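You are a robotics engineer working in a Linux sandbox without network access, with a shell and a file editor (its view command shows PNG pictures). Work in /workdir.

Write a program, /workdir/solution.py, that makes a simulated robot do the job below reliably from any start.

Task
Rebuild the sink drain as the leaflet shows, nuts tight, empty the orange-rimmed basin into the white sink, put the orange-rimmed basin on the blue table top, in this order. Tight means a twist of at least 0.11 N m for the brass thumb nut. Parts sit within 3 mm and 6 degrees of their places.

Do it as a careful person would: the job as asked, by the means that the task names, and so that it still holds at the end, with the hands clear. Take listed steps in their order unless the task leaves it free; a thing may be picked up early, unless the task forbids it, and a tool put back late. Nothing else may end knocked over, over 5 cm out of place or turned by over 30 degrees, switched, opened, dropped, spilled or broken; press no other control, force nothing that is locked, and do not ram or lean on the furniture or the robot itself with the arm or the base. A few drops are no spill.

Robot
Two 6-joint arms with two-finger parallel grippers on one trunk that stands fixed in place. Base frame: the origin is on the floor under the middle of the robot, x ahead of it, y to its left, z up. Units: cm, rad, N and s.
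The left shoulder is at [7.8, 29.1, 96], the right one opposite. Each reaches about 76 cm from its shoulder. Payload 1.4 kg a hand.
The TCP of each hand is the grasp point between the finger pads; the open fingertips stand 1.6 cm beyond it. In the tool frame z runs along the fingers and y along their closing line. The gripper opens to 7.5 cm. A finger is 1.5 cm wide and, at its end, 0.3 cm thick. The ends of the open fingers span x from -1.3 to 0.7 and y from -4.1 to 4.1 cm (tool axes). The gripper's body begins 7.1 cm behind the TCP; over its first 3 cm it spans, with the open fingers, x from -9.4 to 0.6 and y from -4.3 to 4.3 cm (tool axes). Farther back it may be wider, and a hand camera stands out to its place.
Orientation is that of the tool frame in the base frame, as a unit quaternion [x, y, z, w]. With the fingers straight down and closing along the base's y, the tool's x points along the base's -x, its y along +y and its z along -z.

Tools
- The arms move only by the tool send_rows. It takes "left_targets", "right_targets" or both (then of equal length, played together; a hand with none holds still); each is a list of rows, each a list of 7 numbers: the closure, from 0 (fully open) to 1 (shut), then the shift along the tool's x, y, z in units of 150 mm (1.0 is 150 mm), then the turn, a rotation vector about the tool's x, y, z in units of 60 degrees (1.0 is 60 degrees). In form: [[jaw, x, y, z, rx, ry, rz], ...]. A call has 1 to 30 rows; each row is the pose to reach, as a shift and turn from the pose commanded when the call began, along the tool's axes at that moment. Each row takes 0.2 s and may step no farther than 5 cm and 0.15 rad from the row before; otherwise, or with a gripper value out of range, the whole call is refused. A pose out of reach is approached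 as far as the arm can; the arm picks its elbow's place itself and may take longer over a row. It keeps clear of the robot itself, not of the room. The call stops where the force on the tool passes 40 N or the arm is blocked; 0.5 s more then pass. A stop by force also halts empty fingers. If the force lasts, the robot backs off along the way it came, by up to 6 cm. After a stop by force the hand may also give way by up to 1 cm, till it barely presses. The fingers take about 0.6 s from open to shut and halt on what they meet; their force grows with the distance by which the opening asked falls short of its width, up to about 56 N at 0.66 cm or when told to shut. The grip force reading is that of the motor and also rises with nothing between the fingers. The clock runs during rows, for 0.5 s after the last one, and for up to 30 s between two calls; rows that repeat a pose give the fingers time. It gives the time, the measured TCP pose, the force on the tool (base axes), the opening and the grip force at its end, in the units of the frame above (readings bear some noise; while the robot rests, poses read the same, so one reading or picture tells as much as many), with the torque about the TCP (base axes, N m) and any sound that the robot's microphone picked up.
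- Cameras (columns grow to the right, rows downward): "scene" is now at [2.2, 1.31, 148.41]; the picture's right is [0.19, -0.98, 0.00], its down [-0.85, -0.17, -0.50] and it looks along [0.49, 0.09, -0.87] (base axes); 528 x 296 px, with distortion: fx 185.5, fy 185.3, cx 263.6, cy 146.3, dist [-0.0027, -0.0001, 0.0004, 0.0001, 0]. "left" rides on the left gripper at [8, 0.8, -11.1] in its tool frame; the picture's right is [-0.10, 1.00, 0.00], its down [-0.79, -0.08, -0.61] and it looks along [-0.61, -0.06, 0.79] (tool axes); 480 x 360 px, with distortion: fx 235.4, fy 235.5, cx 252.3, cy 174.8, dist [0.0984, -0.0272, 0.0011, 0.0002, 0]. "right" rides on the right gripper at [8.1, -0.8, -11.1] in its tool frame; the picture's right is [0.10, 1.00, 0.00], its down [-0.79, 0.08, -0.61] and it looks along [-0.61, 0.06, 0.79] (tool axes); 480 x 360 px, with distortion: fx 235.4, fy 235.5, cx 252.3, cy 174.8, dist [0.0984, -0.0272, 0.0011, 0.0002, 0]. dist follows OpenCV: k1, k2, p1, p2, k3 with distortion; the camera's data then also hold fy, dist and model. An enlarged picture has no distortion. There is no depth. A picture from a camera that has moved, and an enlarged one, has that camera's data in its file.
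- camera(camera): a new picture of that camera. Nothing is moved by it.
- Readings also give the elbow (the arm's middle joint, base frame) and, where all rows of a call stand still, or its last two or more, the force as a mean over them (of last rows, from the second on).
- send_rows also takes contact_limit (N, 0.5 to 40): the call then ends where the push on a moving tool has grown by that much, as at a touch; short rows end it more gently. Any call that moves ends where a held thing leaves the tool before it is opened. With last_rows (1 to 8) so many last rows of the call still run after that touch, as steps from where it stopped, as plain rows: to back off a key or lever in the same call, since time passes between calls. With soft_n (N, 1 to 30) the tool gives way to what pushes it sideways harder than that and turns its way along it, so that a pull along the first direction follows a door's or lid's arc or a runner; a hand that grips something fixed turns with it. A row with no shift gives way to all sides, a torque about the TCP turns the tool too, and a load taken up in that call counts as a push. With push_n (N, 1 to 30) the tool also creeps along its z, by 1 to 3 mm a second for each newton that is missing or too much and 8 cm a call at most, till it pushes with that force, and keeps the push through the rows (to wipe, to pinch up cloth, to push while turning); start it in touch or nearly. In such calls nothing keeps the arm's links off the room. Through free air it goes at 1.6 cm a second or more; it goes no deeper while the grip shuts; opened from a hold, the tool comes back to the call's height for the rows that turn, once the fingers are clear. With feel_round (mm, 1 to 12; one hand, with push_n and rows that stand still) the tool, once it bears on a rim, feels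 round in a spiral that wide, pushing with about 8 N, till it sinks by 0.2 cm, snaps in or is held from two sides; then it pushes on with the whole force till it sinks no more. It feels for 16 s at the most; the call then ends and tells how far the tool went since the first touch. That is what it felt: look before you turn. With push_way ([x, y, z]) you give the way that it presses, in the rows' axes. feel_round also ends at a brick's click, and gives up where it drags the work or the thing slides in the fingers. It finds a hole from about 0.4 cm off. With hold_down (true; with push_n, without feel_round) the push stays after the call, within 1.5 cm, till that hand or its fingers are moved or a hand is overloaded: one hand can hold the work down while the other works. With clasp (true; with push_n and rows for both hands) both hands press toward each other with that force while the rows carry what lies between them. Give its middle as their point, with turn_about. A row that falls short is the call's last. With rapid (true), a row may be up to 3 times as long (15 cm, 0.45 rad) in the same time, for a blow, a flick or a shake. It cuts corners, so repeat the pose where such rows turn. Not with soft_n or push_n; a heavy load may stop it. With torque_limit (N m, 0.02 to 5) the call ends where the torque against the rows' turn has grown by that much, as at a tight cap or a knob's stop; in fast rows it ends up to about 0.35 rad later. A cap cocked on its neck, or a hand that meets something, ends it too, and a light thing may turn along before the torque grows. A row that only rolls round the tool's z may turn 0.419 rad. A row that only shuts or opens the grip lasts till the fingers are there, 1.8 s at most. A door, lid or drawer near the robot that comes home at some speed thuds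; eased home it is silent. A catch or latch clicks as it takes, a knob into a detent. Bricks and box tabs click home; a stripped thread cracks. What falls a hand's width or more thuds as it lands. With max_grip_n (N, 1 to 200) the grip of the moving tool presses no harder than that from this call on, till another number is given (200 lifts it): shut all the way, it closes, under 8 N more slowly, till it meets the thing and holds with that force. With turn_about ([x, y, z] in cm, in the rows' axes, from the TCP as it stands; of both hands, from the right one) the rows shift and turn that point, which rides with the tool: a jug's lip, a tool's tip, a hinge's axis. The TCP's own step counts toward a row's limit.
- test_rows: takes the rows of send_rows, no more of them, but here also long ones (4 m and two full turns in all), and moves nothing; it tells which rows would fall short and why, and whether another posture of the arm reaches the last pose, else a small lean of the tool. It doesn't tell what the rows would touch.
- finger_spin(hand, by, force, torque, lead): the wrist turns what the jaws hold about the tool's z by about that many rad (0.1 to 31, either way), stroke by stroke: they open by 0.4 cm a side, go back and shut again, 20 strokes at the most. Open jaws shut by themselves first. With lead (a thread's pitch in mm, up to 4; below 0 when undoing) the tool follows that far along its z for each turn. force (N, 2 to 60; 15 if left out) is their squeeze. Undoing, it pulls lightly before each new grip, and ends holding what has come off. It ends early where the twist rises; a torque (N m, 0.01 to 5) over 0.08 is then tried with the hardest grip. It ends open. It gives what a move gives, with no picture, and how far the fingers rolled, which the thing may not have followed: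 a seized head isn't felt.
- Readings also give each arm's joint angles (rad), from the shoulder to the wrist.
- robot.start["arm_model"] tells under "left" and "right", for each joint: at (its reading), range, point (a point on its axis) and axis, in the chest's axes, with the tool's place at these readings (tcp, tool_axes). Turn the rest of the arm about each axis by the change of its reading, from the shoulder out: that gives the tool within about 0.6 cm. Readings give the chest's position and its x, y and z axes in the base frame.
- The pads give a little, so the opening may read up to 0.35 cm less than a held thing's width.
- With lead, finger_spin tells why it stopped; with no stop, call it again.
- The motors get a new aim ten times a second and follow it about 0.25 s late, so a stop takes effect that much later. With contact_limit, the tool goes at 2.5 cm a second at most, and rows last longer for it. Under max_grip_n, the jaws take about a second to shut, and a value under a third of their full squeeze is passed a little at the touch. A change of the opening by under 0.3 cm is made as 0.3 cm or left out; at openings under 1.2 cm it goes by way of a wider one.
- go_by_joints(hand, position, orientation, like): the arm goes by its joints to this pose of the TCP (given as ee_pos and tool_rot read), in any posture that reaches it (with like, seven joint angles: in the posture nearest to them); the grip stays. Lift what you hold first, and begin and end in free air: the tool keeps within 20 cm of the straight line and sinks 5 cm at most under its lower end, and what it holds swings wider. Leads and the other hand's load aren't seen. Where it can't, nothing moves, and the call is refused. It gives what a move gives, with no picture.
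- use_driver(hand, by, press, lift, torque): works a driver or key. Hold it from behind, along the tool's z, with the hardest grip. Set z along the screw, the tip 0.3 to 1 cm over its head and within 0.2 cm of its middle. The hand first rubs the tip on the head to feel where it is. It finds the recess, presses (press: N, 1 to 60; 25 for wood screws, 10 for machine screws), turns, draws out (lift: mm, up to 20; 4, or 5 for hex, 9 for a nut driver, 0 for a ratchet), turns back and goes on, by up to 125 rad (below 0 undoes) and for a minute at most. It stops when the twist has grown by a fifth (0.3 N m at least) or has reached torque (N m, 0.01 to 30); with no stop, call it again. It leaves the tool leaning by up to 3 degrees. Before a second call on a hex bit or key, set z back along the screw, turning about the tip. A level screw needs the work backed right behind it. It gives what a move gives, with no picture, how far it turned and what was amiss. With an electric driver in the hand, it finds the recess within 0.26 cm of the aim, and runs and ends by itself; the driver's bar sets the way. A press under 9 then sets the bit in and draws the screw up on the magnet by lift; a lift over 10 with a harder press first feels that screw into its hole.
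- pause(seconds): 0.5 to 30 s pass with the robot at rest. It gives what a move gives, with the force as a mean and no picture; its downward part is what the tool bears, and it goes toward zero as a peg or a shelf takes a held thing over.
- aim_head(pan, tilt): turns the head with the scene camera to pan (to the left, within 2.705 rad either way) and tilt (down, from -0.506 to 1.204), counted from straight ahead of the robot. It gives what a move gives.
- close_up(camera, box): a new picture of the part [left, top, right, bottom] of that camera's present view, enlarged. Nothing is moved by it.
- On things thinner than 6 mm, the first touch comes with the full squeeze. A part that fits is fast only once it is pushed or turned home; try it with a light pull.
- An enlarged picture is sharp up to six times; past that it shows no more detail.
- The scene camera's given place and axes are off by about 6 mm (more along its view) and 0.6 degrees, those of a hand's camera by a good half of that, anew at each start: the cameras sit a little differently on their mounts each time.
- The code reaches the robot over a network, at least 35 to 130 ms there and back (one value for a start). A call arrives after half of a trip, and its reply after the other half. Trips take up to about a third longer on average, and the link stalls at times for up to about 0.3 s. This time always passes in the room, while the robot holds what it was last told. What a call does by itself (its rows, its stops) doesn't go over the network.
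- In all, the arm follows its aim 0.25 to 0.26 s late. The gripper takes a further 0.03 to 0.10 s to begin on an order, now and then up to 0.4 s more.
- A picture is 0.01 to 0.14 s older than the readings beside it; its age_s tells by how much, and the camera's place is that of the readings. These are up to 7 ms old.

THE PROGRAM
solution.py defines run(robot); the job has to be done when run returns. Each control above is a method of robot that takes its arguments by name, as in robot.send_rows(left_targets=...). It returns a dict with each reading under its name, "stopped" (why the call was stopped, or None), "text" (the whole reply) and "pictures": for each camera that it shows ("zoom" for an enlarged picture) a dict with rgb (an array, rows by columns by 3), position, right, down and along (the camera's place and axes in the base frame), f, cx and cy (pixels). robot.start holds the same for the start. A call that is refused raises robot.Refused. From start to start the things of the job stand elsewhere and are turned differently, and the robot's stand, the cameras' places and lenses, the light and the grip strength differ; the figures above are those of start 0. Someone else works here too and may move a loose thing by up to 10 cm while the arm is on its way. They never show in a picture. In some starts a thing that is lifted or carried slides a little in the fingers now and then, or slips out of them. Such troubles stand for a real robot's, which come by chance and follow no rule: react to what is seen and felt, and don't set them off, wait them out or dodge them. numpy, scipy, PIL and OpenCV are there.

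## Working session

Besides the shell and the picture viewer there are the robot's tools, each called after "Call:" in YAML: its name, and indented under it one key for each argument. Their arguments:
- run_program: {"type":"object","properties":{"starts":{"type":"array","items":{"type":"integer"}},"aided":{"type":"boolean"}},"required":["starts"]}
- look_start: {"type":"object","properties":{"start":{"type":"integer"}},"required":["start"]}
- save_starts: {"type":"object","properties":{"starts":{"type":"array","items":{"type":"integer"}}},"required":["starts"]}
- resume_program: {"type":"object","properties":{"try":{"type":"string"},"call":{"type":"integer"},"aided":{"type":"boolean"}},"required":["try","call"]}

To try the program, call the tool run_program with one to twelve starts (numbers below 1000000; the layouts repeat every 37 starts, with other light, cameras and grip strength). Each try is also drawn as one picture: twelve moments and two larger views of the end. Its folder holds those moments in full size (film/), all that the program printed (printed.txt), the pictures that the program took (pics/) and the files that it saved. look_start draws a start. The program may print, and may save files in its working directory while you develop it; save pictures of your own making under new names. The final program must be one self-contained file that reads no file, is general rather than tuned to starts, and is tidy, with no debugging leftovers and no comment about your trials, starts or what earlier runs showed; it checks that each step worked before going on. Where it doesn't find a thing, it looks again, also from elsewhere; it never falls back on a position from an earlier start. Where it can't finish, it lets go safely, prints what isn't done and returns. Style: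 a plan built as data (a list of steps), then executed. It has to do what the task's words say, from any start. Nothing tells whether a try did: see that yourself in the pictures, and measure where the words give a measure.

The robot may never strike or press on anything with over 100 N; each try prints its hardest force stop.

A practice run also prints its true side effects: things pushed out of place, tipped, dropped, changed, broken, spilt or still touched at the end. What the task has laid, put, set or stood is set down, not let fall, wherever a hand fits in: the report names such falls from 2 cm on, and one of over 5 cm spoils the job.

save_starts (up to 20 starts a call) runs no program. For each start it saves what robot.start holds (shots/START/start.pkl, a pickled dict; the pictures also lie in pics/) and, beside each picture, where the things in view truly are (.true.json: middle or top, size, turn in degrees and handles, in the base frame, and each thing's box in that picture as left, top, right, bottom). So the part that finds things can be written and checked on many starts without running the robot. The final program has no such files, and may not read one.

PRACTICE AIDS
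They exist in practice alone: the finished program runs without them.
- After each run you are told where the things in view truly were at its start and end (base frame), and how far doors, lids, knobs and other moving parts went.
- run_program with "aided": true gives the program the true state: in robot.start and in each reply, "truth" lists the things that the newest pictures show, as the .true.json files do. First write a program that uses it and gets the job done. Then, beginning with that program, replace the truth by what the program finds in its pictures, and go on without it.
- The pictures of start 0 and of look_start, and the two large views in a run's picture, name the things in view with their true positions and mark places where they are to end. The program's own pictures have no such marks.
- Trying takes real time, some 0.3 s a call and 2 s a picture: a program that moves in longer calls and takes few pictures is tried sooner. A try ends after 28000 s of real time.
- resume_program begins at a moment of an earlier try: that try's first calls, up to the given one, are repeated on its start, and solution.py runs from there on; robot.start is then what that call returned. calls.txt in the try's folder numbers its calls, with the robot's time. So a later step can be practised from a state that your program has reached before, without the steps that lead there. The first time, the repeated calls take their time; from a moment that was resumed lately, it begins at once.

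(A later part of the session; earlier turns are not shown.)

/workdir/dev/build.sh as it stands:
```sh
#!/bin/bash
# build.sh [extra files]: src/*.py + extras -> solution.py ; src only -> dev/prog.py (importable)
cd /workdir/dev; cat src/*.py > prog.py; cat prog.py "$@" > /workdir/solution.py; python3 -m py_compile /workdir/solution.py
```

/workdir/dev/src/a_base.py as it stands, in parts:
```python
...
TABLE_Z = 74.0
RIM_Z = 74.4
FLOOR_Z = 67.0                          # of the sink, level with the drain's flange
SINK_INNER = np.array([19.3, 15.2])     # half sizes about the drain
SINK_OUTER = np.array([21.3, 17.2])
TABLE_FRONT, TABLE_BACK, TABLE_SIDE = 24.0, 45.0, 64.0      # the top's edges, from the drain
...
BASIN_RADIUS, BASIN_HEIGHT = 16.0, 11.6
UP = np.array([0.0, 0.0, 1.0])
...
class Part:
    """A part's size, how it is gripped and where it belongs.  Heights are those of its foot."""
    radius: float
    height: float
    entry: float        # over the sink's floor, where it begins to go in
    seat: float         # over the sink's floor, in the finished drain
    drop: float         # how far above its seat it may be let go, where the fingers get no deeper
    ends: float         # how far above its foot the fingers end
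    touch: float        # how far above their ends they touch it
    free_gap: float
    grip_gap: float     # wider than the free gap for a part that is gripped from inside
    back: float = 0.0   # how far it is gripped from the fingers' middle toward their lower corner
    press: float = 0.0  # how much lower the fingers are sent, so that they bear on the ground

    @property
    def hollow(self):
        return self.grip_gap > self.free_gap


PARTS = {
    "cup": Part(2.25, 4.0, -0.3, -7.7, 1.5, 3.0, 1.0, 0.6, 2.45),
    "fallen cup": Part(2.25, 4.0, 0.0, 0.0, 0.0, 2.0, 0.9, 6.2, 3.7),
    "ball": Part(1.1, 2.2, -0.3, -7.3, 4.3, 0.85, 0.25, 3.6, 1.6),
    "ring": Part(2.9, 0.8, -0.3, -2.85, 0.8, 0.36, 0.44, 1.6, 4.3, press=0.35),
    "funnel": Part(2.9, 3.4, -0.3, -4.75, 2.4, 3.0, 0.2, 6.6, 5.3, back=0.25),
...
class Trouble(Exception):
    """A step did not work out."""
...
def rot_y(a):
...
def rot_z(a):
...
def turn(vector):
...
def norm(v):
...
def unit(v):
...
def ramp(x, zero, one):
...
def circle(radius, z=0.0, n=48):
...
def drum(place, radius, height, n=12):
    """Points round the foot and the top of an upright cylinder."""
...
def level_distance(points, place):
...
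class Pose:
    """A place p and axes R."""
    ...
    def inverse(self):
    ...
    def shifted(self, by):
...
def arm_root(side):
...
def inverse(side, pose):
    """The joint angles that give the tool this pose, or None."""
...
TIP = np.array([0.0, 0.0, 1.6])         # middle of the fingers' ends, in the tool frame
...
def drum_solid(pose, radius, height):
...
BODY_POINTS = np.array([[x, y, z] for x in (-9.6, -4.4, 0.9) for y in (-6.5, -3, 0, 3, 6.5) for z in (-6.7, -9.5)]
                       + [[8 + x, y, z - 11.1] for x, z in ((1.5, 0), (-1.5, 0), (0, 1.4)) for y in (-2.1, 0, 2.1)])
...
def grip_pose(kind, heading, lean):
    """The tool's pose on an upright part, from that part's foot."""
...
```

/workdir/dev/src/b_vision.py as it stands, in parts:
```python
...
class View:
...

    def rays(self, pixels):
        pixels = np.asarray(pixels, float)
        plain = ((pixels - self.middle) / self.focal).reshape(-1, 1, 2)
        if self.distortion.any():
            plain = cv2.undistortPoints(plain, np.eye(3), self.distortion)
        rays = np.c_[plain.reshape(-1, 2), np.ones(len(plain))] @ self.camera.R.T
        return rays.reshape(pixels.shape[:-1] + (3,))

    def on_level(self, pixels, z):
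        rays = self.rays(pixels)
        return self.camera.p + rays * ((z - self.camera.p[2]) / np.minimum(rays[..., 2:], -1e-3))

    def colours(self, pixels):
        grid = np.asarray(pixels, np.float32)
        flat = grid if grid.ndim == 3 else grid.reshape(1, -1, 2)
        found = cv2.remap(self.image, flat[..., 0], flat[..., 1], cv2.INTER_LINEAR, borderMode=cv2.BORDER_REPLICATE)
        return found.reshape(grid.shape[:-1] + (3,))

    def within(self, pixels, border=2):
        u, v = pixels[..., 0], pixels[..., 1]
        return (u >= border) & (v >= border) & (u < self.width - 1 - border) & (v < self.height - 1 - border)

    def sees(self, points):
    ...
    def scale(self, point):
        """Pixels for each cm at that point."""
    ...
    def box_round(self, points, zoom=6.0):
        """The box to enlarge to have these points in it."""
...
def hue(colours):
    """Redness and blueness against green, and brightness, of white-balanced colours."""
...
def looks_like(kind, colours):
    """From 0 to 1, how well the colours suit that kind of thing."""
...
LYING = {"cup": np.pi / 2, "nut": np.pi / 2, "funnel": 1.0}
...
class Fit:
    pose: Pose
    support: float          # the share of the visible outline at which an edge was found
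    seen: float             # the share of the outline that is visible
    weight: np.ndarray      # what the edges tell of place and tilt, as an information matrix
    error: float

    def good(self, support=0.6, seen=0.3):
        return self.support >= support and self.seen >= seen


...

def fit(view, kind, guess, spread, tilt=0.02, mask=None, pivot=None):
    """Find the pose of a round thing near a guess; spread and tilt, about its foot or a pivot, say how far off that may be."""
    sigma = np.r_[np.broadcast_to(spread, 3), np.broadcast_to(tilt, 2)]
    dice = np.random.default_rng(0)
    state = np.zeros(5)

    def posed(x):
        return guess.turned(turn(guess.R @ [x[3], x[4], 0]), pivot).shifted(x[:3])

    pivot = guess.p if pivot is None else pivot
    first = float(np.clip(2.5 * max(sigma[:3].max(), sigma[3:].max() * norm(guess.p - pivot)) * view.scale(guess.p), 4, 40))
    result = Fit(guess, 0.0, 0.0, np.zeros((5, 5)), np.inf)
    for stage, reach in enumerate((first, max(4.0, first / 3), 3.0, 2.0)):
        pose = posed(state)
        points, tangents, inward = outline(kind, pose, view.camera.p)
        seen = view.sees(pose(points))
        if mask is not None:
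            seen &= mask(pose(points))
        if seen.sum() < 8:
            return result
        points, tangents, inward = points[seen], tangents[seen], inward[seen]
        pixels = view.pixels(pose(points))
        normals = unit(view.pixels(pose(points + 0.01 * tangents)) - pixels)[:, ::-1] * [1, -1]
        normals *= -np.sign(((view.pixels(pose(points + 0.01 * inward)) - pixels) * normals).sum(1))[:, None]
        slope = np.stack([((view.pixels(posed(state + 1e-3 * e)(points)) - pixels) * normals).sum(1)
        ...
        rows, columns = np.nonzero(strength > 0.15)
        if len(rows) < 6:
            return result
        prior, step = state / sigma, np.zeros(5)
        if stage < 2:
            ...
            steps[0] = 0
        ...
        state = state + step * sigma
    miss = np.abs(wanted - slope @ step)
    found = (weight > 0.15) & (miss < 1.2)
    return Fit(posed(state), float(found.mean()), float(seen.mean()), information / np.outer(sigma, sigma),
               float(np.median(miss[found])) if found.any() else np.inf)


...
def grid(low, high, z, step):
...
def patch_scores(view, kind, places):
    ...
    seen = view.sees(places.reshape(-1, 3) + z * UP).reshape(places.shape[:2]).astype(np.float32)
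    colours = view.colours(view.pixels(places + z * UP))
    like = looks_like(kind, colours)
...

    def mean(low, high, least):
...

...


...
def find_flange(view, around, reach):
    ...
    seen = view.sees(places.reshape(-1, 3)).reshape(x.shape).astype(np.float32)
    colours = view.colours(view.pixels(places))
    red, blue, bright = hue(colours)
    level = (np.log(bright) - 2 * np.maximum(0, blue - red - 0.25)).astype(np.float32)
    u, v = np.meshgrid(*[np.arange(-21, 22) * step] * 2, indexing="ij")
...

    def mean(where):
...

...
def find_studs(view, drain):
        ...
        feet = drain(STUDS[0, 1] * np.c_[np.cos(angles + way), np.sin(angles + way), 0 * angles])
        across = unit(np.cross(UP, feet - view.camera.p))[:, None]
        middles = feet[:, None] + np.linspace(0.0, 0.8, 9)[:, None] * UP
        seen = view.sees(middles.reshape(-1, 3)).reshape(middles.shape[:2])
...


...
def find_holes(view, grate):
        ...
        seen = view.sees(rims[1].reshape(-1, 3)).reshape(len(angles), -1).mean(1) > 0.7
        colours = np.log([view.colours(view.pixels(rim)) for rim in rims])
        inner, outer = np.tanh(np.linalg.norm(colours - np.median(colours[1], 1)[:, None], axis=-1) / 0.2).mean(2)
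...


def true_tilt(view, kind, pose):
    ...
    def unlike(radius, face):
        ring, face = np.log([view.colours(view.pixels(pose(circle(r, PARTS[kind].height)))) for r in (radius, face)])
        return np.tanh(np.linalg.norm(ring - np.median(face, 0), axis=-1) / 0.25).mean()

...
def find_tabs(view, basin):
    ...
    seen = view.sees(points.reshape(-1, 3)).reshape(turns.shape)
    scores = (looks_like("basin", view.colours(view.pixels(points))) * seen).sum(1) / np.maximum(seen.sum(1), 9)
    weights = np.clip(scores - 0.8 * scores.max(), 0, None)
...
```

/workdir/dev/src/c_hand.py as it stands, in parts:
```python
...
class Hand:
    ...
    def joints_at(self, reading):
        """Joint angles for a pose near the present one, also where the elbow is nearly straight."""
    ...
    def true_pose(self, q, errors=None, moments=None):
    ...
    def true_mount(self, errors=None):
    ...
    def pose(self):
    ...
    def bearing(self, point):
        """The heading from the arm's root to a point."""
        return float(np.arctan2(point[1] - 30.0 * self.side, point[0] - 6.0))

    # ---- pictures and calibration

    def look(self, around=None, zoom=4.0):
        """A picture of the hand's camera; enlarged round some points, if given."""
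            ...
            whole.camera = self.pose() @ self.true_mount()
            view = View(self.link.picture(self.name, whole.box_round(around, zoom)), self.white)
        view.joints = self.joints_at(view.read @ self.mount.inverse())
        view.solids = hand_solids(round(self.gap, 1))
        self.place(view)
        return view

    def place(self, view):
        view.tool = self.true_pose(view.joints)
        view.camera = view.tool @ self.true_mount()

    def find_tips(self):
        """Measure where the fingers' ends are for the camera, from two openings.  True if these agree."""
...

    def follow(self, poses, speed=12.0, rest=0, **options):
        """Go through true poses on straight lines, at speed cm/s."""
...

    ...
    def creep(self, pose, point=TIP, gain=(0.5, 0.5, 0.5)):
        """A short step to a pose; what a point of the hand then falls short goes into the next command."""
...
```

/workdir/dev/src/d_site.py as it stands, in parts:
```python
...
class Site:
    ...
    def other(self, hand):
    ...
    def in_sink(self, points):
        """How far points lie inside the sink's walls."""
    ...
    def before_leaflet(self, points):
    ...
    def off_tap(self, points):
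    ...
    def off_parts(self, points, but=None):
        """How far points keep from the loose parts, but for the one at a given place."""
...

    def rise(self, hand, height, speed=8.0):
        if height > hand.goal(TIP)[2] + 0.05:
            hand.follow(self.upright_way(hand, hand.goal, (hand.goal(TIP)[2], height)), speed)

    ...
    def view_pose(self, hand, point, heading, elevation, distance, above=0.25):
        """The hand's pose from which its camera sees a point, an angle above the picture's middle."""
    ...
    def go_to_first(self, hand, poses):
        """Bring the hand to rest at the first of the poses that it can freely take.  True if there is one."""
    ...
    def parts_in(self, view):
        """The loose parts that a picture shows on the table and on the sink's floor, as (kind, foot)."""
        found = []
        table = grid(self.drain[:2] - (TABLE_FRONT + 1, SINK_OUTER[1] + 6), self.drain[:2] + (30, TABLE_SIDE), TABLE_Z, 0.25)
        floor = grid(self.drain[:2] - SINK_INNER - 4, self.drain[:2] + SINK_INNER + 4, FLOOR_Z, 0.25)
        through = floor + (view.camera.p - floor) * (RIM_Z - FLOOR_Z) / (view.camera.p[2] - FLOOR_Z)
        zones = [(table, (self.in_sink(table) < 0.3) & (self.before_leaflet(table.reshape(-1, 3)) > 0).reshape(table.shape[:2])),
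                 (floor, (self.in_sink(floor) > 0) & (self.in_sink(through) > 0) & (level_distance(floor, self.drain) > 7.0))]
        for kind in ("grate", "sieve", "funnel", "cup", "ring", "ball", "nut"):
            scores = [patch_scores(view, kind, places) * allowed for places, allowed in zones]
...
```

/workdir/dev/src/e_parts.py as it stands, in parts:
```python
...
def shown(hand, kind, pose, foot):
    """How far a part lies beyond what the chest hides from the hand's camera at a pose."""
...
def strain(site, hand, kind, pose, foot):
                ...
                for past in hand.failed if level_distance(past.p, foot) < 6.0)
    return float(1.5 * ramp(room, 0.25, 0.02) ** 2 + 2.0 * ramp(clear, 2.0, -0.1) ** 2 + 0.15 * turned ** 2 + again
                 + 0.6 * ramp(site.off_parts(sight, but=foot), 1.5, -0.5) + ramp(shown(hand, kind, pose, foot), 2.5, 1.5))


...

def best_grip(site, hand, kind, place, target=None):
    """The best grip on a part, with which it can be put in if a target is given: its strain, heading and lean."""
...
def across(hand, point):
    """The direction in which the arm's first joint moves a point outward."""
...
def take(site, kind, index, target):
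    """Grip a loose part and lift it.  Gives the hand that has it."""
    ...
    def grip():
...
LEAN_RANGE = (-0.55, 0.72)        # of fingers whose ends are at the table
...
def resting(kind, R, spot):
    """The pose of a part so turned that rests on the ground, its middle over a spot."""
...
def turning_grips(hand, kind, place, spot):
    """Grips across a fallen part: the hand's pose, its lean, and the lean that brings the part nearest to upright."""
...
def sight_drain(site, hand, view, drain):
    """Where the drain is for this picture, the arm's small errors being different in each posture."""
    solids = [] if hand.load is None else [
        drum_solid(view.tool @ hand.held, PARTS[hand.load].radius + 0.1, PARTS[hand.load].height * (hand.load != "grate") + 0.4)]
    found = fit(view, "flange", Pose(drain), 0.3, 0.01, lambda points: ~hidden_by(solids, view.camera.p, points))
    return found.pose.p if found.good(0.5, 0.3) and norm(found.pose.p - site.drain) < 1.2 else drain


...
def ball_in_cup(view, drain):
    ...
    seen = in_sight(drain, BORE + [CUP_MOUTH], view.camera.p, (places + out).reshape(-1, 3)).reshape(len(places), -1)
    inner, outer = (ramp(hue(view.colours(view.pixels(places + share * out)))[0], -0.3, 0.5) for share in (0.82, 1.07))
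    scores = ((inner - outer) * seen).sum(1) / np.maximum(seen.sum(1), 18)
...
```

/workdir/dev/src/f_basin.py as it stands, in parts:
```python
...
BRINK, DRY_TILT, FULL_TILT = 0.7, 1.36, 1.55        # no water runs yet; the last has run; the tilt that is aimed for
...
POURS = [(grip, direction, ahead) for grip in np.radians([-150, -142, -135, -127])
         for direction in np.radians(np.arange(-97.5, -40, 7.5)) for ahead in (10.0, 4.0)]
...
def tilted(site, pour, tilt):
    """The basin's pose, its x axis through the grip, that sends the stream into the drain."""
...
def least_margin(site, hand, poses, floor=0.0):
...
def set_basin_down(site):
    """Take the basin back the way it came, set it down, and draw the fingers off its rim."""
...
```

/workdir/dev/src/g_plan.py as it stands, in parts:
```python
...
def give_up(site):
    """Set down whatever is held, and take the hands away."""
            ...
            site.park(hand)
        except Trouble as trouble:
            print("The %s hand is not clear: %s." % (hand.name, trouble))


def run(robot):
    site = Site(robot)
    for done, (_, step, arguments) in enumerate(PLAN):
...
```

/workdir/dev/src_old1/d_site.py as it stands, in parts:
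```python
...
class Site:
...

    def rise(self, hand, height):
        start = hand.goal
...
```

```bash
cd /workdir/dev; cat src/f_basin.py
```

```text
# ------------------------------------------------------------------ the basin

BASIN_SHAPE = np.vstack([circle(BASIN_RADIUS, 10.2, 24), circle(14.5, BASIN_HEIGHT, 24), circle(12.2, 5.0, 24), circle(10.7, 0, 24)])
LIP = np.array([14.0, 0.0, 11.5])
BASIN_WEIGHT, USUAL_WATER = 2.5, 4.2        # N
RIM_DEPTH = 5.8
CARRY_Z = 79.0
POUR_Z = 70.0
BRINK, DRY_TILT, FULL_TILT = 0.7, 1.36, 1.55        # no water runs yet; the last has run; the tilt that is aimed for
THROW = np.array([2.8, -0.25, 0.0])         # where the stream lands, from the lip

# the tilt in each row: poured faster, the stream is wider than the drain; slower, it runs down the basin's wall
POUR_TILTS = np.interp(np.arange(1, 37), (0, 2, 4, 21, 30, 34, 36), (BRINK, 0.785, 0.835, 1.09, 1.28, 1.38, FULL_TILT))

# the grip's angle from the lip, the lip's direction, and how far past the drain the lip is before the tilt begins
POURS = [(grip, direction, ahead) for grip in np.radians([-150, -142, -135, -127])
         for direction in np.radians(np.arange(-97.5, -40, 7.5)) for ahead in (10.0, 4.0)]


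def rim_grip(depth=RIM_DEPTH):
    """The tool's pose astride the rim on the basin's x axis, slanting in under its skirt."""
    along = np.array([-np.sin(0.65), 0.0, -np.cos(0.65)])
    closing = np.array([np.cos(0.65), 0.0, -np.sin(0.65)])
    R = np.c_[np.cross(closing, along), closing, along] @ rot_y(-0.36)
    return Pose(np.array([14.2, 0.0, 10.85]) + depth * along, R) @ Pose(-TIP)


def sags(hand, q, basin, water):
    """How far the joints give under the basin at a pose: for its own weight, and for so much water."""
    points, axes, _ = chain(hand.side, q)
    downhill = -basin.R[2, :2] / max(np.sin(basin.tilt), 1e-6)
    pool = np.r_[downhill * np.interp(basin.tilt, (0, 0.2, 0.4, 1.3), (0, 4.2, 6.1, 10.5)), min(3.3, 0.8 + 3 * basin.tilt)]
    levers = basin([5.5 * UP, pool])[:, None] - hand.errors[6:9] - points
    moments = 0.01 * (levers[..., 0] * axes[:, 1] - levers[..., 1] * axes[:, 0])
    return moments * JOINT_GIVE * [[BASIN_WEIGHT], [water * ramp(basin.tilt, 1.45, 0.95)]]


def basin_margin(site, hand, basin, held):
    """Above 0 where the arm can hold the basin at a pose, and both keep clear of everything."""
    tool = basin @ held.inverse()
    q = hand.joints_for(tool)
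    if joint_room(q) < 0:
        return -1.0
    joints = chain(hand.side, q)[0]
    arm = np.vstack([np.linspace(joints[k], joints[k + 1], 6) for k in (1, 2, 3)] + [wrist_points(hand.side, q)])
    shape, body = basin(BASIN_SHAPE), tool(BODY_POINTS)
    command = q - sags(hand, q, basin, USUAL_WATER).sum(0)

    def off_other_arm(points):
        return level_distance(points, arm_root(-hand.side)).min() - 6.5

    clear = min(site.off_tap(np.vstack([shape, body])) - 1.5, site.off_tap(arm) - 5.0, site.before_leaflet(shape).min(),
                off_other_arm(shape), off_other_arm(body) - 1.0, off_other_arm(arm) - 5.0,
                (np.abs(shape) - CHEST).max(1).min(), shape[:, 0].min() - 12.0, body_clearance(tool),
                body_clearance(forward(hand.side, command)),
                body[:, 2].min() - RIM_Z - 1.5, arm[:, 2].min() - RIM_Z - 6.0,
                np.linalg.norm(shape[:, None] - arm, axis=-1).min() - 5.0)
    return min(joint_room(q), joint_room(command), clear / 15)


def tilted(site, pour, tilt):
    """The basin's pose, its x axis through the grip, that sends the stream into the drain."""
    grip, direction, ahead = pour
    R = rot_z(direction)
    lip = site.drain + R[:, 0] * np.interp(tilt, (0, BRINK, 1.3, FULL_TILT), (ahead + 2.8, 0.0, 0.0, 1.8)) - R @ THROW
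    basin = Pose(lip - R @ rot_y(tilt) @ LIP, R @ rot_y(tilt) @ rot_z(grip))
    points = basin(BASIN_SHAPE)
    least = np.maximum(max(POUR_Z, CARRY_Z - 13 * tilt), RIM_Z + 2.5 - 2.0 * np.maximum(0, site.in_sink(points) - 2.0))
    return basin.shifted(UP * (least - points[:, 2]).max())


def between(first, last):
    """Even steps from one pose of the basin to another."""
    return first.steps_to(last, 5.0, 0.25)


def least_margin(site, hand, poses, floor=0.0):
    least, held = 1.0, rim_grip().inverse()
    for pose in poses:
        least = min(least, basin_margin(site, hand, pose, held))
        if least <= floor:
            break
    return least


def plan_pour(site, hand, foot, tabs):
    """Where to grip the basin and how to tilt it, with the widest margins: the grip's direction and the pour."""
    pours = [(least_margin(site, hand, (tilted(site, pour, tilt) for tilt in (FULL_TILT, 0.0, BRINK, 1.27, 0.98, 0.35))), pour)
             for pour in POURS]
    best = (0.0, None)
    for margin, pour in sorted(pours, key=lambda choice: -choice[0]):
        if margin <= best[0]:
            break
        over_sink = tilted(site, pour, 0.0)
        for yaw in np.arange(-np.pi, np.pi, 0.1):
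            place = Pose(foot, rot_z(yaw))
            if abs(wrap(yaw - tabs, np.pi)) > 0.6 and hand.room(place @ rim_grip(-4.0)) > 0.05:
                lifted = place.shifted(UP * (CARRY_Z - TABLE_Z))
                merit = (min(margin, least_margin(site, hand, [place, lifted] + between(lifted, over_sink), best[0]))
                         - 0.01 * abs(wrap(yaw - over_sink.yaw)))
                best = (merit, (yaw, pour)) if merit > best[0] else best
    if best[1] is None:
        raise Trouble("the arm cannot pour from where the basin stands")
    return best[1]


def basin_in(site, view):
    """The foot of the basin that a picture shows on the table, or None."""
    places = grid(site.drain[:2] - (45, 85), site.drain[:2] + (50, 10), TABLE_Z, 0.5)
    foot, score = best_patch(places, patch_scores(view, "basin", places))
    if score < 0.3:
        return None
    found = fit(view, "basin", fit(view, "basin", Pose(foot), 0.8, 0.02).pose, 0.4, 0.02)
    return found.pose.p if found.good() and found.pose.tilt < 0.1 and abs(found.pose.p[2] - TABLE_Z) < 3.5 else None


def find_basin(site):
    for reach in (0, 15):
        view = site.head_view(site.drain[0] + np.array([-25 - reach, 28 + reach]),
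                              site.drain[1] + np.array([-68, -15 + reach]), [TABLE_Z, TABLE_Z + BASIN_HEIGHT])
        foot = basin_in(site, view)
        if foot is not None:
            return np.r_[foot[:2], TABLE_Z]
    raise Trouble("the basin was not found")


def grip_basin(site):
    """Shut the right hand on the basin's rim.  Gives the pour that this grip was chosen for."""
    hand = site.hands["right"]
    foot = find_basin(site)
    hand.ask_gap(5.0)
    site.go_to_see(hand, foot + BASIN_HEIGHT * UP, 0.0, 0.8, 36.0)
    view = hand.look()
    foot = basin_in(site, view)
    if foot is None:
        raise Trouble("the basin is not where it was seen")
    yaw, pour = plan_pour(site, hand, foot, find_tabs(view, foot))
    place = Pose(foot, rot_z(yaw))
    site.travel(hand, place @ rim_grip(-4.0))
    hand.creep(place @ rim_grip(-3.0))
    found = fit(hand.look(), "basin", place, 0.5, 0.01)
    if not found.good(0.5, 0.1) or norm(found.pose.p - place.p) > 2.5:
        raise Trouble("the basin is not where it was seen")
    place = Pose(found.pose.p, place.R)
    for depth in (-1.5, 0.5, 2.5, 4.3, RIM_DEPTH):
        miss = hand.creep(place @ rim_grip(depth))
    site.basin_way, hand.held = [place], hand.pose().inverse() @ place
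    hand.set_gap(0.0, rows=3, max_grip_n=200)
    if norm(miss) > 0.8 or not 1.5 < hand.gap < 3.4:
        raise Trouble("the fingers missed the basin's rim")
    hand.load = "basin"
    return pour


def under_load(site, hand, basin, share=1.0):
    """The command with which the arm, bearing a share of the basin's weight, has it at a pose."""
    q = hand.joints_for(basin @ hand.held.inverse())
    if q is None:
        raise Trouble("the basin is out of the arm's reach")
    return forward(hand.side, q - share * sags(hand, q, basin, site.water).sum(0))


def carry(site, poses, shares=1.0):
    """Take the basin through poses, one in each row.  True if the arm was not stopped."""
    hand = site.hands["right"]
    done = hand.send([under_load(site, hand, *step) for step in zip(poses, np.broadcast_to(shares, len(poses)))])
    if done:
        hand.goal = poses[-1] @ hand.held.inverse()
    elif np.isscalar(shares):
        hand.command = hand.aim = under_load(site, hand, hand.goal @ hand.held)
    return done


def shift_weight(site, first, last, lift=0.0):
    """Change the share of the standing basin's weight that the arm bears.  True if it was not stopped."""
    return all(carry(site, [site.basin_way[0].shifted(UP * lift * ramp(share, 0.67, 1.0)) for share in shares], shares)
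               for shares in np.linspace(first, last, 7)[1:].reshape(3, 2))


def carry_to(site, pose, speed=8.0, watch=False):
    """Take the basin to a pose on a straight line, in short calls, between which the grip is checked."""
    hand = site.hands["right"]
    for _ in range(3):
        poses, whole = (hand.goal @ hand.held).steps_to(pose, 0.2 * speed, 0.01 * speed), True
        while poses and whole and hand.holds():
            poses, whole = poses[8:], carry(site, poses[:8])
            if watch:
                sight_basin_held(hand)
        if whole:
            return
    raise Trouble("the arm was stopped with the basin")


def weigh(site, hand):
    """Tell from how far the joints give how much water the basin holds."""
    q = hand.joints_at(hand.reading())
    own, each_newton = sags(hand, q, hand.pose() @ hand.held, 1.0)
    site.water = max(0.0, float((q - inverse(hand.side, hand.command) - own) @ each_newton / (each_newton @ each_newton)))


def sight_basin_held(hand):
    """See by its far rim how the basin has swung in the fingers, and take that into account."""
    view = hand.look()
    pivot = view.tool(-UP)
    found = fit(view, "basin", view.tool @ hand.held, 0.1, (0.03, 0.1),
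                lambda points: np.linalg.norm(points - pivot, axis=1) > 19, pivot)
    held = view.tool.inverse() @ found.pose
    if not found.good(0.3, 0.1) or hand.gap < 1.5 or norm(held.axis - rim_grip().inverse().axis) > 0.25:
        raise Trouble("the basin slid in the fingers")
    hand.held = held


def pour_out(site, pour):
    """Lift the gripped basin, bring it over the sink, and tilt it evenly till it is empty."""
    hand, place = site.hands["right"], site.basin_way[0]
    if not shift_weight(site, 0.0, 1.0, lift=1.2):
        hand.load = None
        raise Trouble("the arm was stopped as it took the basin's weight")
    for height in (2.5, CARRY_Z - TABLE_Z):
        carry_to(site, place.shifted(UP * height), 3.0, watch=True)
        weigh(site, hand)
    site.basin_way.append(place.shifted(UP * (CARRY_Z - TABLE_Z)))
    for tilt in (0.0, BRINK / 2, BRINK):
        carry_to(site, tilted(site, pour, tilt), watch=True)
        site.basin_way.append(tilted(site, pour, tilt))
    whole = carry(site, [tilted(site, pour, tilt) for tilt in POUR_TILTS])
    site.link.call("pause", seconds=3.0)
    reached = (hand.pose() @ hand.held).tilt
    site.basin_way += [tilted(site, pour, tilt) for tilt in (1.0, 1.28) if tilt < reached]
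    sight_basin_held(hand)
    if not whole or (hand.pose() @ hand.held).tilt < DRY_TILT:
        raise Trouble("the basin was not tilted far enough")
    site.water = 0.0


def set_basin_down(site):
    """Take the basin back the way it came, set it down, and draw the fingers off its rim."""
    hand = site.hands["right"]
    if not site.basin_way:
        return
    while len(site.basin_way) > 1:
        carry_to(site, site.basin_way[-1])
        site.basin_way.pop()
    carry_to(site, site.basin_way[0].shifted(UP * 0.3), 3.0)
    if hand.holds():
        shift_weight(site, 1.0, 0.0)
    hand.load, site.basin_way = None, []
    hand.set_gap(5.0, rows=3)
    hand.move(hand.goal @ rim_grip().inverse() @ rim_grip(-4.0), 5.0)


def empty_basin(site):
    for tries_left in (3, 2, 1, 0):
        try:
            return pour_out(site, grip_basin(site))
        except Trouble:
            if not tries_left:
                raise
            set_basin_down(site)


def put_basin_down(site):
    """Set the basin down where it stood, and check that it stands there."""
    set_basin_down(site)
    foot = find_basin(site)
    if abs(foot[1] - site.drain[1]) > TABLE_SIDE - 5 or site.in_sink(foot) > -8:
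        raise Trouble("the basin does not stand on the table top")
```

```bash
cd /workdir/dev; ./build.sh; cat > unused.py <<'EOF'
import ast,collections,sys
src=open('/workdir/solution.py').read(); t=ast.parse(src)
loads=collections.Counter()
for n in ast.walk(t):
    if isinstance(n,ast.Name) and isinstance(n.ctx,ast.Load): loads[n.id]+=1
    if isinstance(n,ast.Attribute) and isinstance(n.ctx,ast.Load): loads[n.attr]+=1
for n in ast.walk(t):
    if isinstance(n,(ast.FunctionDef,ast.ClassDef)) and not loads[n.name] and not n.name.startswith('__'): print('unused def',n.name,n.lineno)
    if isinstance(n,ast.Attribute) and isinstance(n.ctx,ast.Store) and not loads[n.attr]: print('unused attr',n.attr,n.lineno)
    if isinstance(n,ast.AnnAssign) and not loads[n.target.id]: print('unused field',n.target.id,n.lineno)
    if isinstance(n,(ast.Import,ast.ImportFrom)):
        for a in n.names:
            if not loads[(a.asname or a.name)]: print('unused import',a.name)
    if isinstance(n,ast.FunctionDef):
        used={x.id for x in ast.walk(n) if isinstance(x,ast.Name) and isinstance(x.ctx,ast.Load)}
        st={x.id for x in ast.walk(n) if isinstance(x,ast.Name) and isinstance(x.ctx,ast.Store)}|{a.arg for a in n.args.args}
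        for v in st-used-{'_','self'}: print('unused local',n.name,v)
for n in t.body:
    if isinstance(n,ast.Assign):
        for x in ast.walk(n.targets[0]):
            if isinstance(x,ast.Name) and not loads[x.id]: print('unused const',x.id)
# defaults never overridden
calls=collections.defaultdict(list)
for n in ast.walk(t):
    if isinstance(n,ast.Call): calls[getattr(n.func,'id',getattr(n.func,'attr',None))].append(n)
for n in ast.walk(t):
    if isinstance(n,ast.FunctionDef) and n.args.defaults:
        args=[a.arg for a in n.args.args if a.arg!='self']
        for a in args[-len(n.args.defaults):]:
            k=args.index(a); c=calls[n.name]
            given=[len(x.args)>k or any(w.arg==a for w in x.keywords) or any(isinstance(y,ast.Starred) for y in x.args) for x in c]
            if c and not any(given): print('never given',n.name,a)
            if c and all(given): print('always given',n.name,a)
L=src.split('\n'); print(len(L),'lines; >120:',sum(len(l)>120 for l in L),'>130:',sum(len(l)>130 for l in L), max(map(len,L)))
EOF
python3 unused.py; awk 'length>120 {print FILENAME":"FNR": "$0}' src/*.py
```

```text
unused def on_level 395
unused field error 494
unused def grip_force 823
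unused def force 827
always given fit tilt
always given best_grip target
never given within border
never given look zoom
always given follow speed
never given rise speed
2302 lines; >120: 33 >130: 4 138
src/a_base.py:159:         return [Pose(self.p + shift * k / count, turn(rotation * k / count) @ self.R) for k in range(1, count)] + [other]
src/b_vision.py:96:         return ramp(blue, -0.02, -0.07) * ramp(blue, -0.45, -0.3) * ramp(bright, 0.25, 0.4) * ramp(np.abs(red), 0.2, 0.12)
src/b_vision.py:155:     points, ahead = (np.transpose([np.interp(np.arange(72) * run[-1] / 72 + more, run, x) for x in loop.T]) for more in (0, 0.01))
src/b_vision.py:205:     """Find the pose of a round thing near a guess; spread and tilt, about its foot or a pivot, say how far off that may be."""
src/b_vision.py:214:     first = float(np.clip(2.5 * max(sigma[:3].max(), sigma[3:].max() * norm(guess.p - pivot)) * view.scale(guess.p), 4, 40))
src/b_vision.py:282:         around = cv2.GaussianBlur(np.log(bright) * seen, (0, 0), 1.5 / step) / (cv2.GaussianBlur(seen, (0, 0), 1.5 / step) + 1e-6)
src/b_vision.py:383:             inner, outer = (np.log(hue(view.colours(view.pixels(middles + side * r * across)))[2]) for r in (0.21, 0.29))
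src/b_vision.py:413:     """The tilt of a part that fits the picture as if it stood upright: a cup or nut must show its hole, a nut the narrow one."""
src/d_site.py:61:         """How far the wrist and the gripper's body keep from the tap and the leaflet, at a pose that the arm can take."""
src/d_site.py:63:         return min(self.off_tap(points) - 8.0, self.off_tap(pose(BODY_POINTS)) - 6.0, self.before_leaflet(points).min() - 3.5)
src/d_site.py:86:         """The pose with the fingers' ends at a height at least, drawn in where the arm's reach or the tap asks for it."""
src/d_site.py:149:         choices = (self.view_pose(hand, point, hand.bearing(point) + turned * share, elevation - lower, distance + farther)
src/d_site.py:166:                 if self.go_to_first(hand, (self.view_pose(hand, point, hand.bearing(point) + turned, elevation, 23.0, 0.42)
src/d_site.py:188:         table = grid(self.drain[:2] - (TABLE_FRONT + 1, SINK_OUTER[1] + 6), self.drain[:2] + (30, TABLE_SIDE), TABLE_Z, 0.25)
src/d_site.py:191:         zones = [(table, (self.in_sink(table) < 0.3) & (self.before_leaflet(table.reshape(-1, 3)) > 0).reshape(table.shape[:2])),
src/d_site.py:192:                  (floor, (self.in_sink(floor) > 0) & (self.in_sink(through) > 0) & (level_distance(floor, self.drain) > 7.0))]
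src/e_parts.py:32:                  + 0.6 * ramp(site.off_parts(sight, but=foot), 1.5, -0.5) + ramp(shown(hand, kind, pose, foot), 2.5, 1.5))
src/e_parts.py:281:     """The pose of a part that has fallen over near a spot, or None.  Ends that look alike are told by where its top should point."""
src/e_parts.py:288:     ways = [rot_z(pointing + yaw) @ rot_y(LYING[kind]) for yaw in np.arange(-3, 3, 0.4) if kind == "funnel" or abs(yaw) < 1.5]
src/e_parts.py:302:              lean, np.clip(lean + tilt, *LEAN_RANGE)) for heading, tilt in ways for lean in np.linspace(*LEAN_RANGE, 14)]
src/e_parts.py:320:     """Grip a fallen part with the fingers leaning one way, and set it down with them leaning the other.  Gives how and where."""
src/e_parts.py:323:                             for pose, first, last in turning_grips(hand, kind, place, spot)), key=lambda choice: choice[0])
src/e_parts.py:331:         hand.creep(grip.shifted(UP * height + 0.2 * max(0.0, height - size / 2) * across(hand, spot)), gain=(0.5, 0.5, 0.3))
src/e_parts.py:370:         drum_solid(view.tool @ hand.held, PARTS[hand.load].radius + 0.1, PARTS[hand.load].height * (hand.load != "grate") + 0.4)]
src/e_parts.py:406:             view = hand.look(np.vstack([drum(drain, 6.0, 0.0), drum(drain + offset + UP * (start + height), part.radius, part.height)]))
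src/e_parts.py:476:     return (off is not None and off.tilt < (0.09 if kind in ("ring", "nut") else 0.05) and -0.25 - 0.5 * (kind == "nut") < off.p[2] < 0.65
src/e_parts.py:531:     """Fetch a part, seat it at an offset from the drain's middle, and finish the work on it; try again where that fails."""
src/e_parts.py:566:     """Press the shut fingers lightly on a spot of a part, given from the drain, and draw them from one side to another."""
src/e_parts.py:673:         return grip_pose("nut", heading, lean).shifted(drain + offset + UP * (part.seat + height) + slant * across(hand, drain))
src/f_basin.py:5: BASIN_SHAPE = np.vstack([circle(BASIN_RADIUS, 10.2, 24), circle(14.5, BASIN_HEIGHT, 24), circle(12.2, 5.0, 24), circle(10.7, 0, 24)])
src/f_basin.py:34:     pool = np.r_[downhill * np.interp(basin.tilt, (0, 0.2, 0.4, 1.3), (0, 4.2, 6.1, 10.5)), min(3.3, 0.8 + 3 * basin.tilt)]
src/f_basin.py:90:     pours = [(least_margin(site, hand, (tilted(site, pour, tilt) for tilt in (FULL_TILT, 0.0, BRINK, 1.27, 0.98, 0.35))), pour)
src/f_basin.py:200:     site.water = max(0.0, float((q - inverse(hand.side, hand.command) - own) @ each_newton / (each_newton @ each_newton)))
```

```bash
cd /workdir/dev; cat > tidy1.py <<'EOF'
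def edit(p, pairs):
    s = open('src/' + p).read()
    for a, b in pairs:
        assert s.count(a) == 1, (p, s.count(a), a)
        s = s.replace(a, b)
    open('src/' + p, 'w').write(s)

edit('a_base.py', [
('''        return [Pose(self.p + shift * k / count, turn(rotation * k / count) @ self.R) for k in range(1, count)] + [other]
''', '''        shares = np.arange(1, count) / count
        return [Pose(self.p + shift * share, turn(rotation * share) @ self.R) for share in shares] + [other]
'''),
])
edit('b_vision.py', [
('''        return ramp(blue, -0.02, -0.07) * ramp(blue, -0.45, -0.3) * ramp(bright, 0.25, 0.4) * ramp(np.abs(red), 0.2, 0.12)
''', '''        cream = ramp(blue, -0.02, -0.07) * ramp(blue, -0.45, -0.3) * ramp(np.abs(red), 0.2, 0.12)
        return cream * ramp(bright, 0.25, 0.4)
'''),
('''    points, ahead = (np.transpose([np.interp(np.arange(72) * run[-1] / 72 + more, run, x) for x in loop.T]) for more in (0, 0.01))
''', '''    even = np.arange(72) * run[-1] / 72
    points, ahead = (np.transpose([np.interp(even + more, run, x) for x in loop.T]) for more in (0, 0.01))
'''),
('''def fit(view, kind, guess, spread, tilt=0.02, mask=None, pivot=None):
    """Find the pose of a round thing near a guess; spread and tilt, about its foot or a pivot, say how far off that may be."""
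''', '''def fit(view, kind, guess, spread, tilt, mask=None, pivot=None):
    """Find the pose of a round thing near a guess.

    Spread and tilt (about its foot, or a pivot) say how far off the guess may be; mask tells which points are in sight.
    """
'''),
('''    first = float(np.clip(2.5 * max(sigma[:3].max(), sigma[3:].max() * norm(guess.p - pivot)) * view.scale(guess.p), 4, 40))
    result = Fit(guess, 0.0, 0.0, np.zeros((5, 5)), np.inf)
''', '''    play = max(sigma[:3].max(), sigma[3:].max() * norm(guess.p - pivot))
    first = float(np.clip(2.5 * play * view.scale(guess.p), 4, 40))
    nothing = Fit(guess, 0.0, 0.0, np.zeros((5, 5)))
'''),
('''        if seen.sum() < 8:
            return result''', '''        if seen.sum() < 8:
            return nothing'''),
('''        if len(rows) < 6:
            return result''', '''        if len(rows) < 6:
            return nothing'''),
('''    miss = np.abs(wanted - slope @ step)
    found = (weight > 0.15) & (miss < 1.2)
    return Fit(posed(state), float(found.mean()), float(seen.mean()), information / np.outer(sigma, sigma),
               float(np.median(miss[found])) if found.any() else np.inf)
''', '''    found = (weight > 0.15) & (np.abs(wanted - slope @ step) < 1.2)
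    return Fit(posed(state), float(found.mean()), float(seen.mean()), information / np.outer(sigma, sigma))
'''),
('''    error: float

''', '''
'''),
('''        around = cv2.GaussianBlur(np.log(bright) * seen, (0, 0), 1.5 / step) / (cv2.GaussianBlur(seen, (0, 0), 1.5 / step) + 1e-6)
        like = ramp(around - np.log(bright), 0.1, 0.4) * ramp(np.abs(red), 0.45, 0.3)
''', '''        around, share = (cv2.GaussianBlur(values, (0, 0), 1.5 / step) for values in (np.log(bright) * seen, seen))
        like = ramp(around / (share + 1e-6) - np.log(bright), 0.1, 0.4) * ramp(np.abs(red), 0.45, 0.3)
'''),
('''        across = unit(np.cross(UP, feet - view.camera.p))[:, None]
''', '''        aside = unit(np.cross(UP, feet - view.camera.p))[:, None]
'''),
('''            inner, outer = (np.log(hue(view.colours(view.pixels(middles + side * r * across)))[2]) for r in (0.21, 0.29))
''', '''            inner, outer = (np.log(hue(view.colours_at(middles + side * r * aside))[2]) for r in (0.21, 0.29))
'''),
('''    """The tilt of a part that fits the picture as if it stood upright: a cup or nut must show its hole, a nut the narrow one."""
''', '''    """The tilt of a part that fits a picture as if upright.  A cup or nut must show its hole, a nut the narrow one."""
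'''),
('''    def rays(self, pixels):
        pixels = np.asarray(pixels, float)
        plain = ((pixels - self.middle) / self.focal).reshape(-1, 1, 2)
        if self.distortion.any():
            plain = cv2.undistortPoints(plain, np.eye(3), self.distortion)
        rays = np.c_[plain.reshape(-1, 2), np.ones(len(plain))] @ self.camera.R.T
        return rays.reshape(pixels.shape[:-1] + (3,))

    def on_level(self, pixels, z):
        rays = self.rays(pixels)
        return self.camera.p + rays * ((z - self.camera.p[2]) / np.minimum(rays[..., 2:], -1e-3))

''', ''),
('''        grid = np.asarray(pixels, np.float32)
        flat = grid if grid.ndim == 3 else grid.reshape(1, -1, 2)
''', '''        pixels = np.asarray(pixels, np.float32)
        flat = pixels if pixels.ndim == 3 else pixels.reshape(1, -1, 2)
'''),
('''        return found.reshape(grid.shape[:-1] + (3,))

    def within(self, pixels, border=2):
        u, v = pixels[..., 0], pixels[..., 1]
        return (u >= border) & (v >= border) & (u < self.width - 1 - border) & (v < self.height - 1 - border)
''', '''        return found.reshape(pixels.shape[:-1] + (3,))

    def colours_at(self, points):
        return self.colours(self.pixels(points))

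    def within(self, pixels):
        u, v = pixels[..., 0], pixels[..., 1]
        return (u >= 2) & (v >= 2) & (u < self.width - 3) & (v < self.height - 3)
'''),
('''    colours = view.colours(view.pixels(places + z * UP))''', '''    colours = view.colours_at(places + z * UP)'''),
('''    colours = view.colours(view.pixels(places))
    red, blue, bright = hue(colours)
''', '''    red, blue, bright = hue(view.colours_at(places))
'''),
('''np.log([view.colours(view.pixels(rim)) for rim in rims])''', '''np.log([view.colours_at(rim) for rim in rims])'''),
('''np.log([view.colours(view.pixels(pose(circle(r, PARTS[kind].height)))) for r in (radius, face)])''',
 '''np.log([view.colours_at(pose(circle(r, PARTS[kind].height))) for r in (radius, face)])'''),
('''looks_like("basin", view.colours(view.pixels(points)))''', '''looks_like("basin", view.colours_at(points))'''),
])
edit('c_hand.py', [
('''    @property
    def grip_force(self):
        return float(self.link.last[self.name + "_grasp_force"])

    @property
    def force(self):
        return np.array(self.link.last[self.name + "_force"], float)

''', ''),
('''    def look(self, around=None, zoom=4.0):''', '''    def look(self, around=None):'''),
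('''whole.box_round(around, zoom)''', '''whole.box_round(around, 4.0)'''),
('''        self.place(view)
        return view

    def place(self, view):
        view.tool = self.true_pose(view.joints)
        view.camera = view.tool @ self.true_mount()
''', '''        view.tool = self.true_pose(view.joints)
        view.camera = view.tool @ self.true_mount()
        return view
'''),
('''    def follow(self, poses, speed=12.0, rest=0, **options):''', '''    def follow(self, poses, speed, rest=0, **options):'''),
('''        return float(np.arctan2(point[1] - 30.0 * self.side, point[0] - 6.0))
''', '''        x, y, _ = point - arm_root(self.side)
        return float(np.arctan2(y, x))
'''),
])
edit('d_site.py', [
('''        """How far the wrist and the gripper's body keep from the tap and the leaflet, at a pose that the arm can take."""
''', '''        """How far the wrist and the gripper's body keep from the tap and the leaflet, at a pose within reach."""
'''),
('''        return min(self.off_tap(points) - 8.0, self.off_tap(pose(BODY_POINTS)) - 6.0, self.before_leaflet(points).min() - 3.5)
''', '''        return min(self.off_tap(points) - 8.0, self.off_tap(pose(BODY_POINTS)) - 6.0,
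                   self.before_leaflet(points).min() - 3.5)
'''),
('''        """The pose with the fingers' ends at a height at least, drawn in where the arm's reach or the tap asks for it."""
''', '''        """The pose with the fingers' ends at a height at least, drawn in as the arm's reach or the tap demands."""
'''),
('''    def rise(self, hand, height, speed=8.0):''', '''    def rise(self, hand, height):'''),
('''(hand.goal(TIP)[2], height)), speed)''', '''(hand.goal(TIP)[2], height)), 8.0)'''),
('''        choices = (self.view_pose(hand, point, hand.bearing(point) + turned * share, elevation - lower, distance + farther)
''', '''        bearing = hand.bearing(point)
        choices = (self.view_pose(hand, point, bearing + turned * share, elevation - lower, distance + farther)
'''),
('''                if self.go_to_first(hand, (self.view_pose(hand, point, hand.bearing(point) + turned, elevation, 23.0, 0.42)
                                           for elevation in elevations for turned in (0, 0.5, -0.5, 1, -1, 1.4, -1.4))):
                    return hand
        raise Trouble("no hand can look down into the drain")
''', '''                choices = (self.view_pose(hand, point, hand.bearing(point) + turned, elevation, 23.0, 0.42)
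                           for elevation in elevations for turned in (0, 0.5, -0.5, 1, -1, 1.4, -1.4))
                if self.go_to_first(hand, choices):
                    return hand
        raise Trouble("no hand can look straight down on the part")
'''),
('''        found = []
        table = grid(self.drain[:2] - (TABLE_FRONT + 1, SINK_OUTER[1] + 6), self.drain[:2] + (30, TABLE_SIDE), TABLE_Z, 0.25)
        floor = grid(self.drain[:2] - SINK_INNER - 4, self.drain[:2] + SINK_INNER + 4, FLOOR_Z, 0.25)
        through = floor + (view.camera.p - floor) * (RIM_Z - FLOOR_Z) / (view.camera.p[2] - FLOOR_Z)
        zones = [(table, (self.in_sink(table) < 0.3) & (self.before_leaflet(table.reshape(-1, 3)) > 0).reshape(table.shape[:2])),
                 (floor, (self.in_sink(floor) > 0) & (self.in_sink(through) > 0) & (level_distance(floor, self.drain) > 7.0))]
''', '''        found, middle = [], self.drain[:2]
        table = grid(middle - (TABLE_FRONT + 1, SINK_OUTER[1] + 6), middle + (30, TABLE_SIDE), TABLE_Z, 0.25)
        floor = grid(middle - SINK_INNER - 4, middle + SINK_INNER + 4, FLOOR_Z, 0.25)
        through = floor + (view.camera.p - floor) * (RIM_Z - FLOOR_Z) / (view.camera.p[2] - FLOOR_Z)
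        on_table = (self.in_sink(table) < 0.3) & (self.before_leaflet(table.reshape(-1, 3)) > 0).reshape(len(table), -1)
        on_floor = (self.in_sink(floor) > 0) & (self.in_sink(through) > 0) & (level_distance(floor, self.drain) > 7.0)
        zones = [(table, on_table), (floor, on_floor)]
'''),
])
edit('e_parts.py', [
('''    return float(1.5 * ramp(room, 0.25, 0.02) ** 2 + 2.0 * ramp(clear, 2.0, -0.1) ** 2 + 0.15 * turned ** 2 + again
                 + 0.6 * ramp(site.off_parts(sight, but=foot), 1.5, -0.5) + ramp(shown(hand, kind, pose, foot), 2.5, 1.5))
''', '''    hidden = 0.6 * ramp(site.off_parts(sight, but=foot), 1.5, -0.5) + ramp(shown(hand, kind, pose, foot), 2.5, 1.5)
    tight = 1.5 * ramp(room, 0.25, 0.02) ** 2 + 2.0 * ramp(clear, 2.0, -0.1) ** 2
    return float(tight + hidden + again + 0.15 * turned ** 2)
'''),
('''def best_grip(site, hand, kind, place, target=None):''', '''def best_grip(site, hand, kind, place, target):'''),
('''    """The pose of a part that has fallen over near a spot, or None.  Ends that look alike are told by where its top should point."""
''', '''    """The pose of a part that has fallen over near a spot, or None.

    Where its ends look alike, the one nearer to the given direction is taken for its top.
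    """
'''),
('''    ways = [rot_z(pointing + yaw) @ rot_y(LYING[kind]) for yaw in np.arange(-3, 3, 0.4) if kind == "funnel" or abs(yaw) < 1.5]
    found = max((fit(view, kind, resting(kind, R, spot), 0.5, (0.15, 0.02)) for R in ways + [rot_y(np.pi)]),
                key=lambda one: one.support)
''', '''    yaws = [pointing + yaw for yaw in np.arange(-3, 3, 0.4) if kind == "funnel" or abs(yaw) < 1.5]
    ways = [rot_z(yaw) @ rot_y(LYING[kind]) for yaw in yaws] + [rot_y(np.pi)]
    found = max((fit(view, kind, resting(kind, R, spot), 0.5, (0.15, 0.02)) for R in ways), key=lambda one: one.support)
'''),
('''             lean, np.clip(lean + tilt, *LEAN_RANGE)) for heading, tilt in ways for lean in np.linspace(*LEAN_RANGE, 14)]
''', '''             lean, np.clip(lean + tilt, *LEAN_RANGE))
            for heading, tilt in ways for lean in np.linspace(*LEAN_RANGE, 14)]
'''),
('''    """Grip a fallen part with the fingers leaning one way, and set it down with them leaning the other.  Gives how and where."""
''', '''    """Grip a fallen part with the fingers leaning one way, and set it down with them leaning the other.

    Gives its pose as it is let go, and the spot under it.
    """
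'''),
('''                            for pose, first, last in turning_grips(hand, kind, place, spot)), key=lambda choice: choice[0])
''', '''                            for pose, first, last in turning_grips(hand, kind, place, spot)),
                           key=lambda choice: choice[0])
'''),
('''        hand.creep(grip.shifted(UP * height + 0.2 * max(0.0, height - size / 2) * across(hand, spot)), gain=(0.5, 0.5, 0.3))
''', '''        slant = 0.2 * max(0.0, height - size / 2)
        hand.creep(grip.shifted(UP * height + slant * across(hand, spot)), gain=(0.5, 0.5, 0.3))
'''),
('''    solids = [] if hand.load is None else [
        drum_solid(view.tool @ hand.held, PARTS[hand.load].radius + 0.1, PARTS[hand.load].height * (hand.load != "grate") + 0.4)]
''', '''    solids = []
    if hand.load is not None:
        part = PARTS[hand.load]
        solids = [drum_solid(view.tool @ hand.held, part.radius + 0.1, part.height * (hand.load != "grate") + 0.4)]
'''),
('''            view = hand.look(np.vstack([drum(drain, 6.0, 0.0), drum(drain + offset + UP * (start + height), part.radius, part.height)]))
''', '''            body = drum(drain + offset + UP * (start + height), part.radius, part.height)
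            view = hand.look(np.vstack([drum(drain, 6.0, 0.0), body]))
'''),
('''ramp(hue(view.colours(view.pixels(places + share * out)))[0], -0.3, 0.5)''', '''ramp(hue(view.colours_at(places + share * out))[0], -0.3, 0.5)'''),
('''    return (off is not None and off.tilt < (0.09 if kind in ("ring", "nut") else 0.05) and -0.25 - 0.5 * (kind == "nut") < off.p[2] < 0.65
            and level_distance(off.p, 0.0) < (1.0 if kind == "ball" else 0.5))
''', '''    return (off is not None and off.tilt < (0.09 if kind in ("ring", "nut") else 0.05)
            and (-0.75 if kind == "nut" else -0.25) < off.p[2] < 0.65
            and level_distance(off.p, 0.0) < (1.0 if kind == "ball" else 0.5))
'''),
('''    """Fetch a part, seat it at an offset from the drain's middle, and finish the work on it; try again where that fails."""
''', '''    """Fetch a part, seat it at an offset from the drain's middle and finish the work on it; try again if need be."""
'''),
('''        except Trouble:
            if failures == 6:
                raise
            hand = None
''', '''        except Trouble as trouble:
            if failures == 6:
                raise
            print("Going at it again, as %s." % trouble)
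            hand = None
'''),
('''    """Press the shut fingers lightly on a spot of a part, given from the drain, and draw them from one side to another."""
''', '''    """Press the shut fingers lightly on a spot of a part, given from the drain, and draw them across it."""
'''),
('''        return grip_pose("nut", heading, lean).shifted(drain + offset + UP * (part.seat + height) + slant * across(hand, drain))
''', '''        foot = drain + offset + UP * (part.seat + height) + slant * across(hand, drain)
        return grip_pose("nut", heading, lean).shifted(foot)
'''),
])
edit('f_basin.py', [
('''BASIN_SHAPE = np.vstack([circle(BASIN_RADIUS, 10.2, 24), circle(14.5, BASIN_HEIGHT, 24), circle(12.2, 5.0, 24), circle(10.7, 0, 24)])
''', '''BASIN_SHAPE = np.vstack([circle(radius, z, 24)
                         for radius, z in ((BASIN_RADIUS, 10.2), (14.5, BASIN_HEIGHT), (12.2, 5.0), (10.7, 0.0))])
'''),
('''    pool = np.r_[downhill * np.interp(basin.tilt, (0, 0.2, 0.4, 1.3), (0, 4.2, 6.1, 10.5)), min(3.3, 0.8 + 3 * basin.tilt)]
''', '''    gathered = np.interp(basin.tilt, (0, 0.2, 0.4, 1.3), (0, 4.2, 6.1, 10.5))
    pool = np.r_[downhill * gathered, min(3.3, 0.8 + 3 * basin.tilt)]
'''),
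('''    pours = [(least_margin(site, hand, (tilted(site, pour, tilt) for tilt in (FULL_TILT, 0.0, BRINK, 1.27, 0.98, 0.35))), pour)
             for pour in POURS]
''', '''    tilts = (FULL_TILT, 0.0, BRINK, 1.27, 0.98, 0.35)
    pours = [(least_margin(site, hand, (tilted(site, pour, tilt) for tilt in tilts)), pour) for pour in POURS]
'''),
('''    site.water = max(0.0, float((q - inverse(hand.side, hand.command) - own) @ each_newton / (each_newton @ each_newton)))
''', '''    give = q - hand.joints_at(hand.command) - own
    site.water = max(0.0, float(give @ each_newton / (each_newton @ each_newton)))
'''),
('''        except Trouble:
            if not tries_left:
                raise
            set_basin_down(site)
''', '''        except Trouble as trouble:
            if not tries_left:
                raise
            print("Going at it again, as %s." % trouble)
            set_basin_down(site)
'''),
])
edit('g_plan.py', [
('''        except Trouble as trouble:
            give_up(site)
''', '''        except (Trouble, ValueError) as trouble:
            give_up(site)
'''),
])
EOF
python3 tidy1.py && ./build.sh && python3 unused.py; awk 'length>120 {print FILENAME":"FNR": "$0}' src/*.py; grep -n "bearing(" src/*.py | grep -v "def " | grep -o "bearing([^)]*)" | sort | uniq -c
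```

```text
2310 lines; >120: 0 >130: 0 120
      1 bearing(drain)
      5 bearing(foot)
      1 bearing(place.p)
      3 bearing(point)
      1 bearing(pose.p)
      1 bearing(site.loose[index][1])
      2 bearing(spot)
      1 bearing(target)
```

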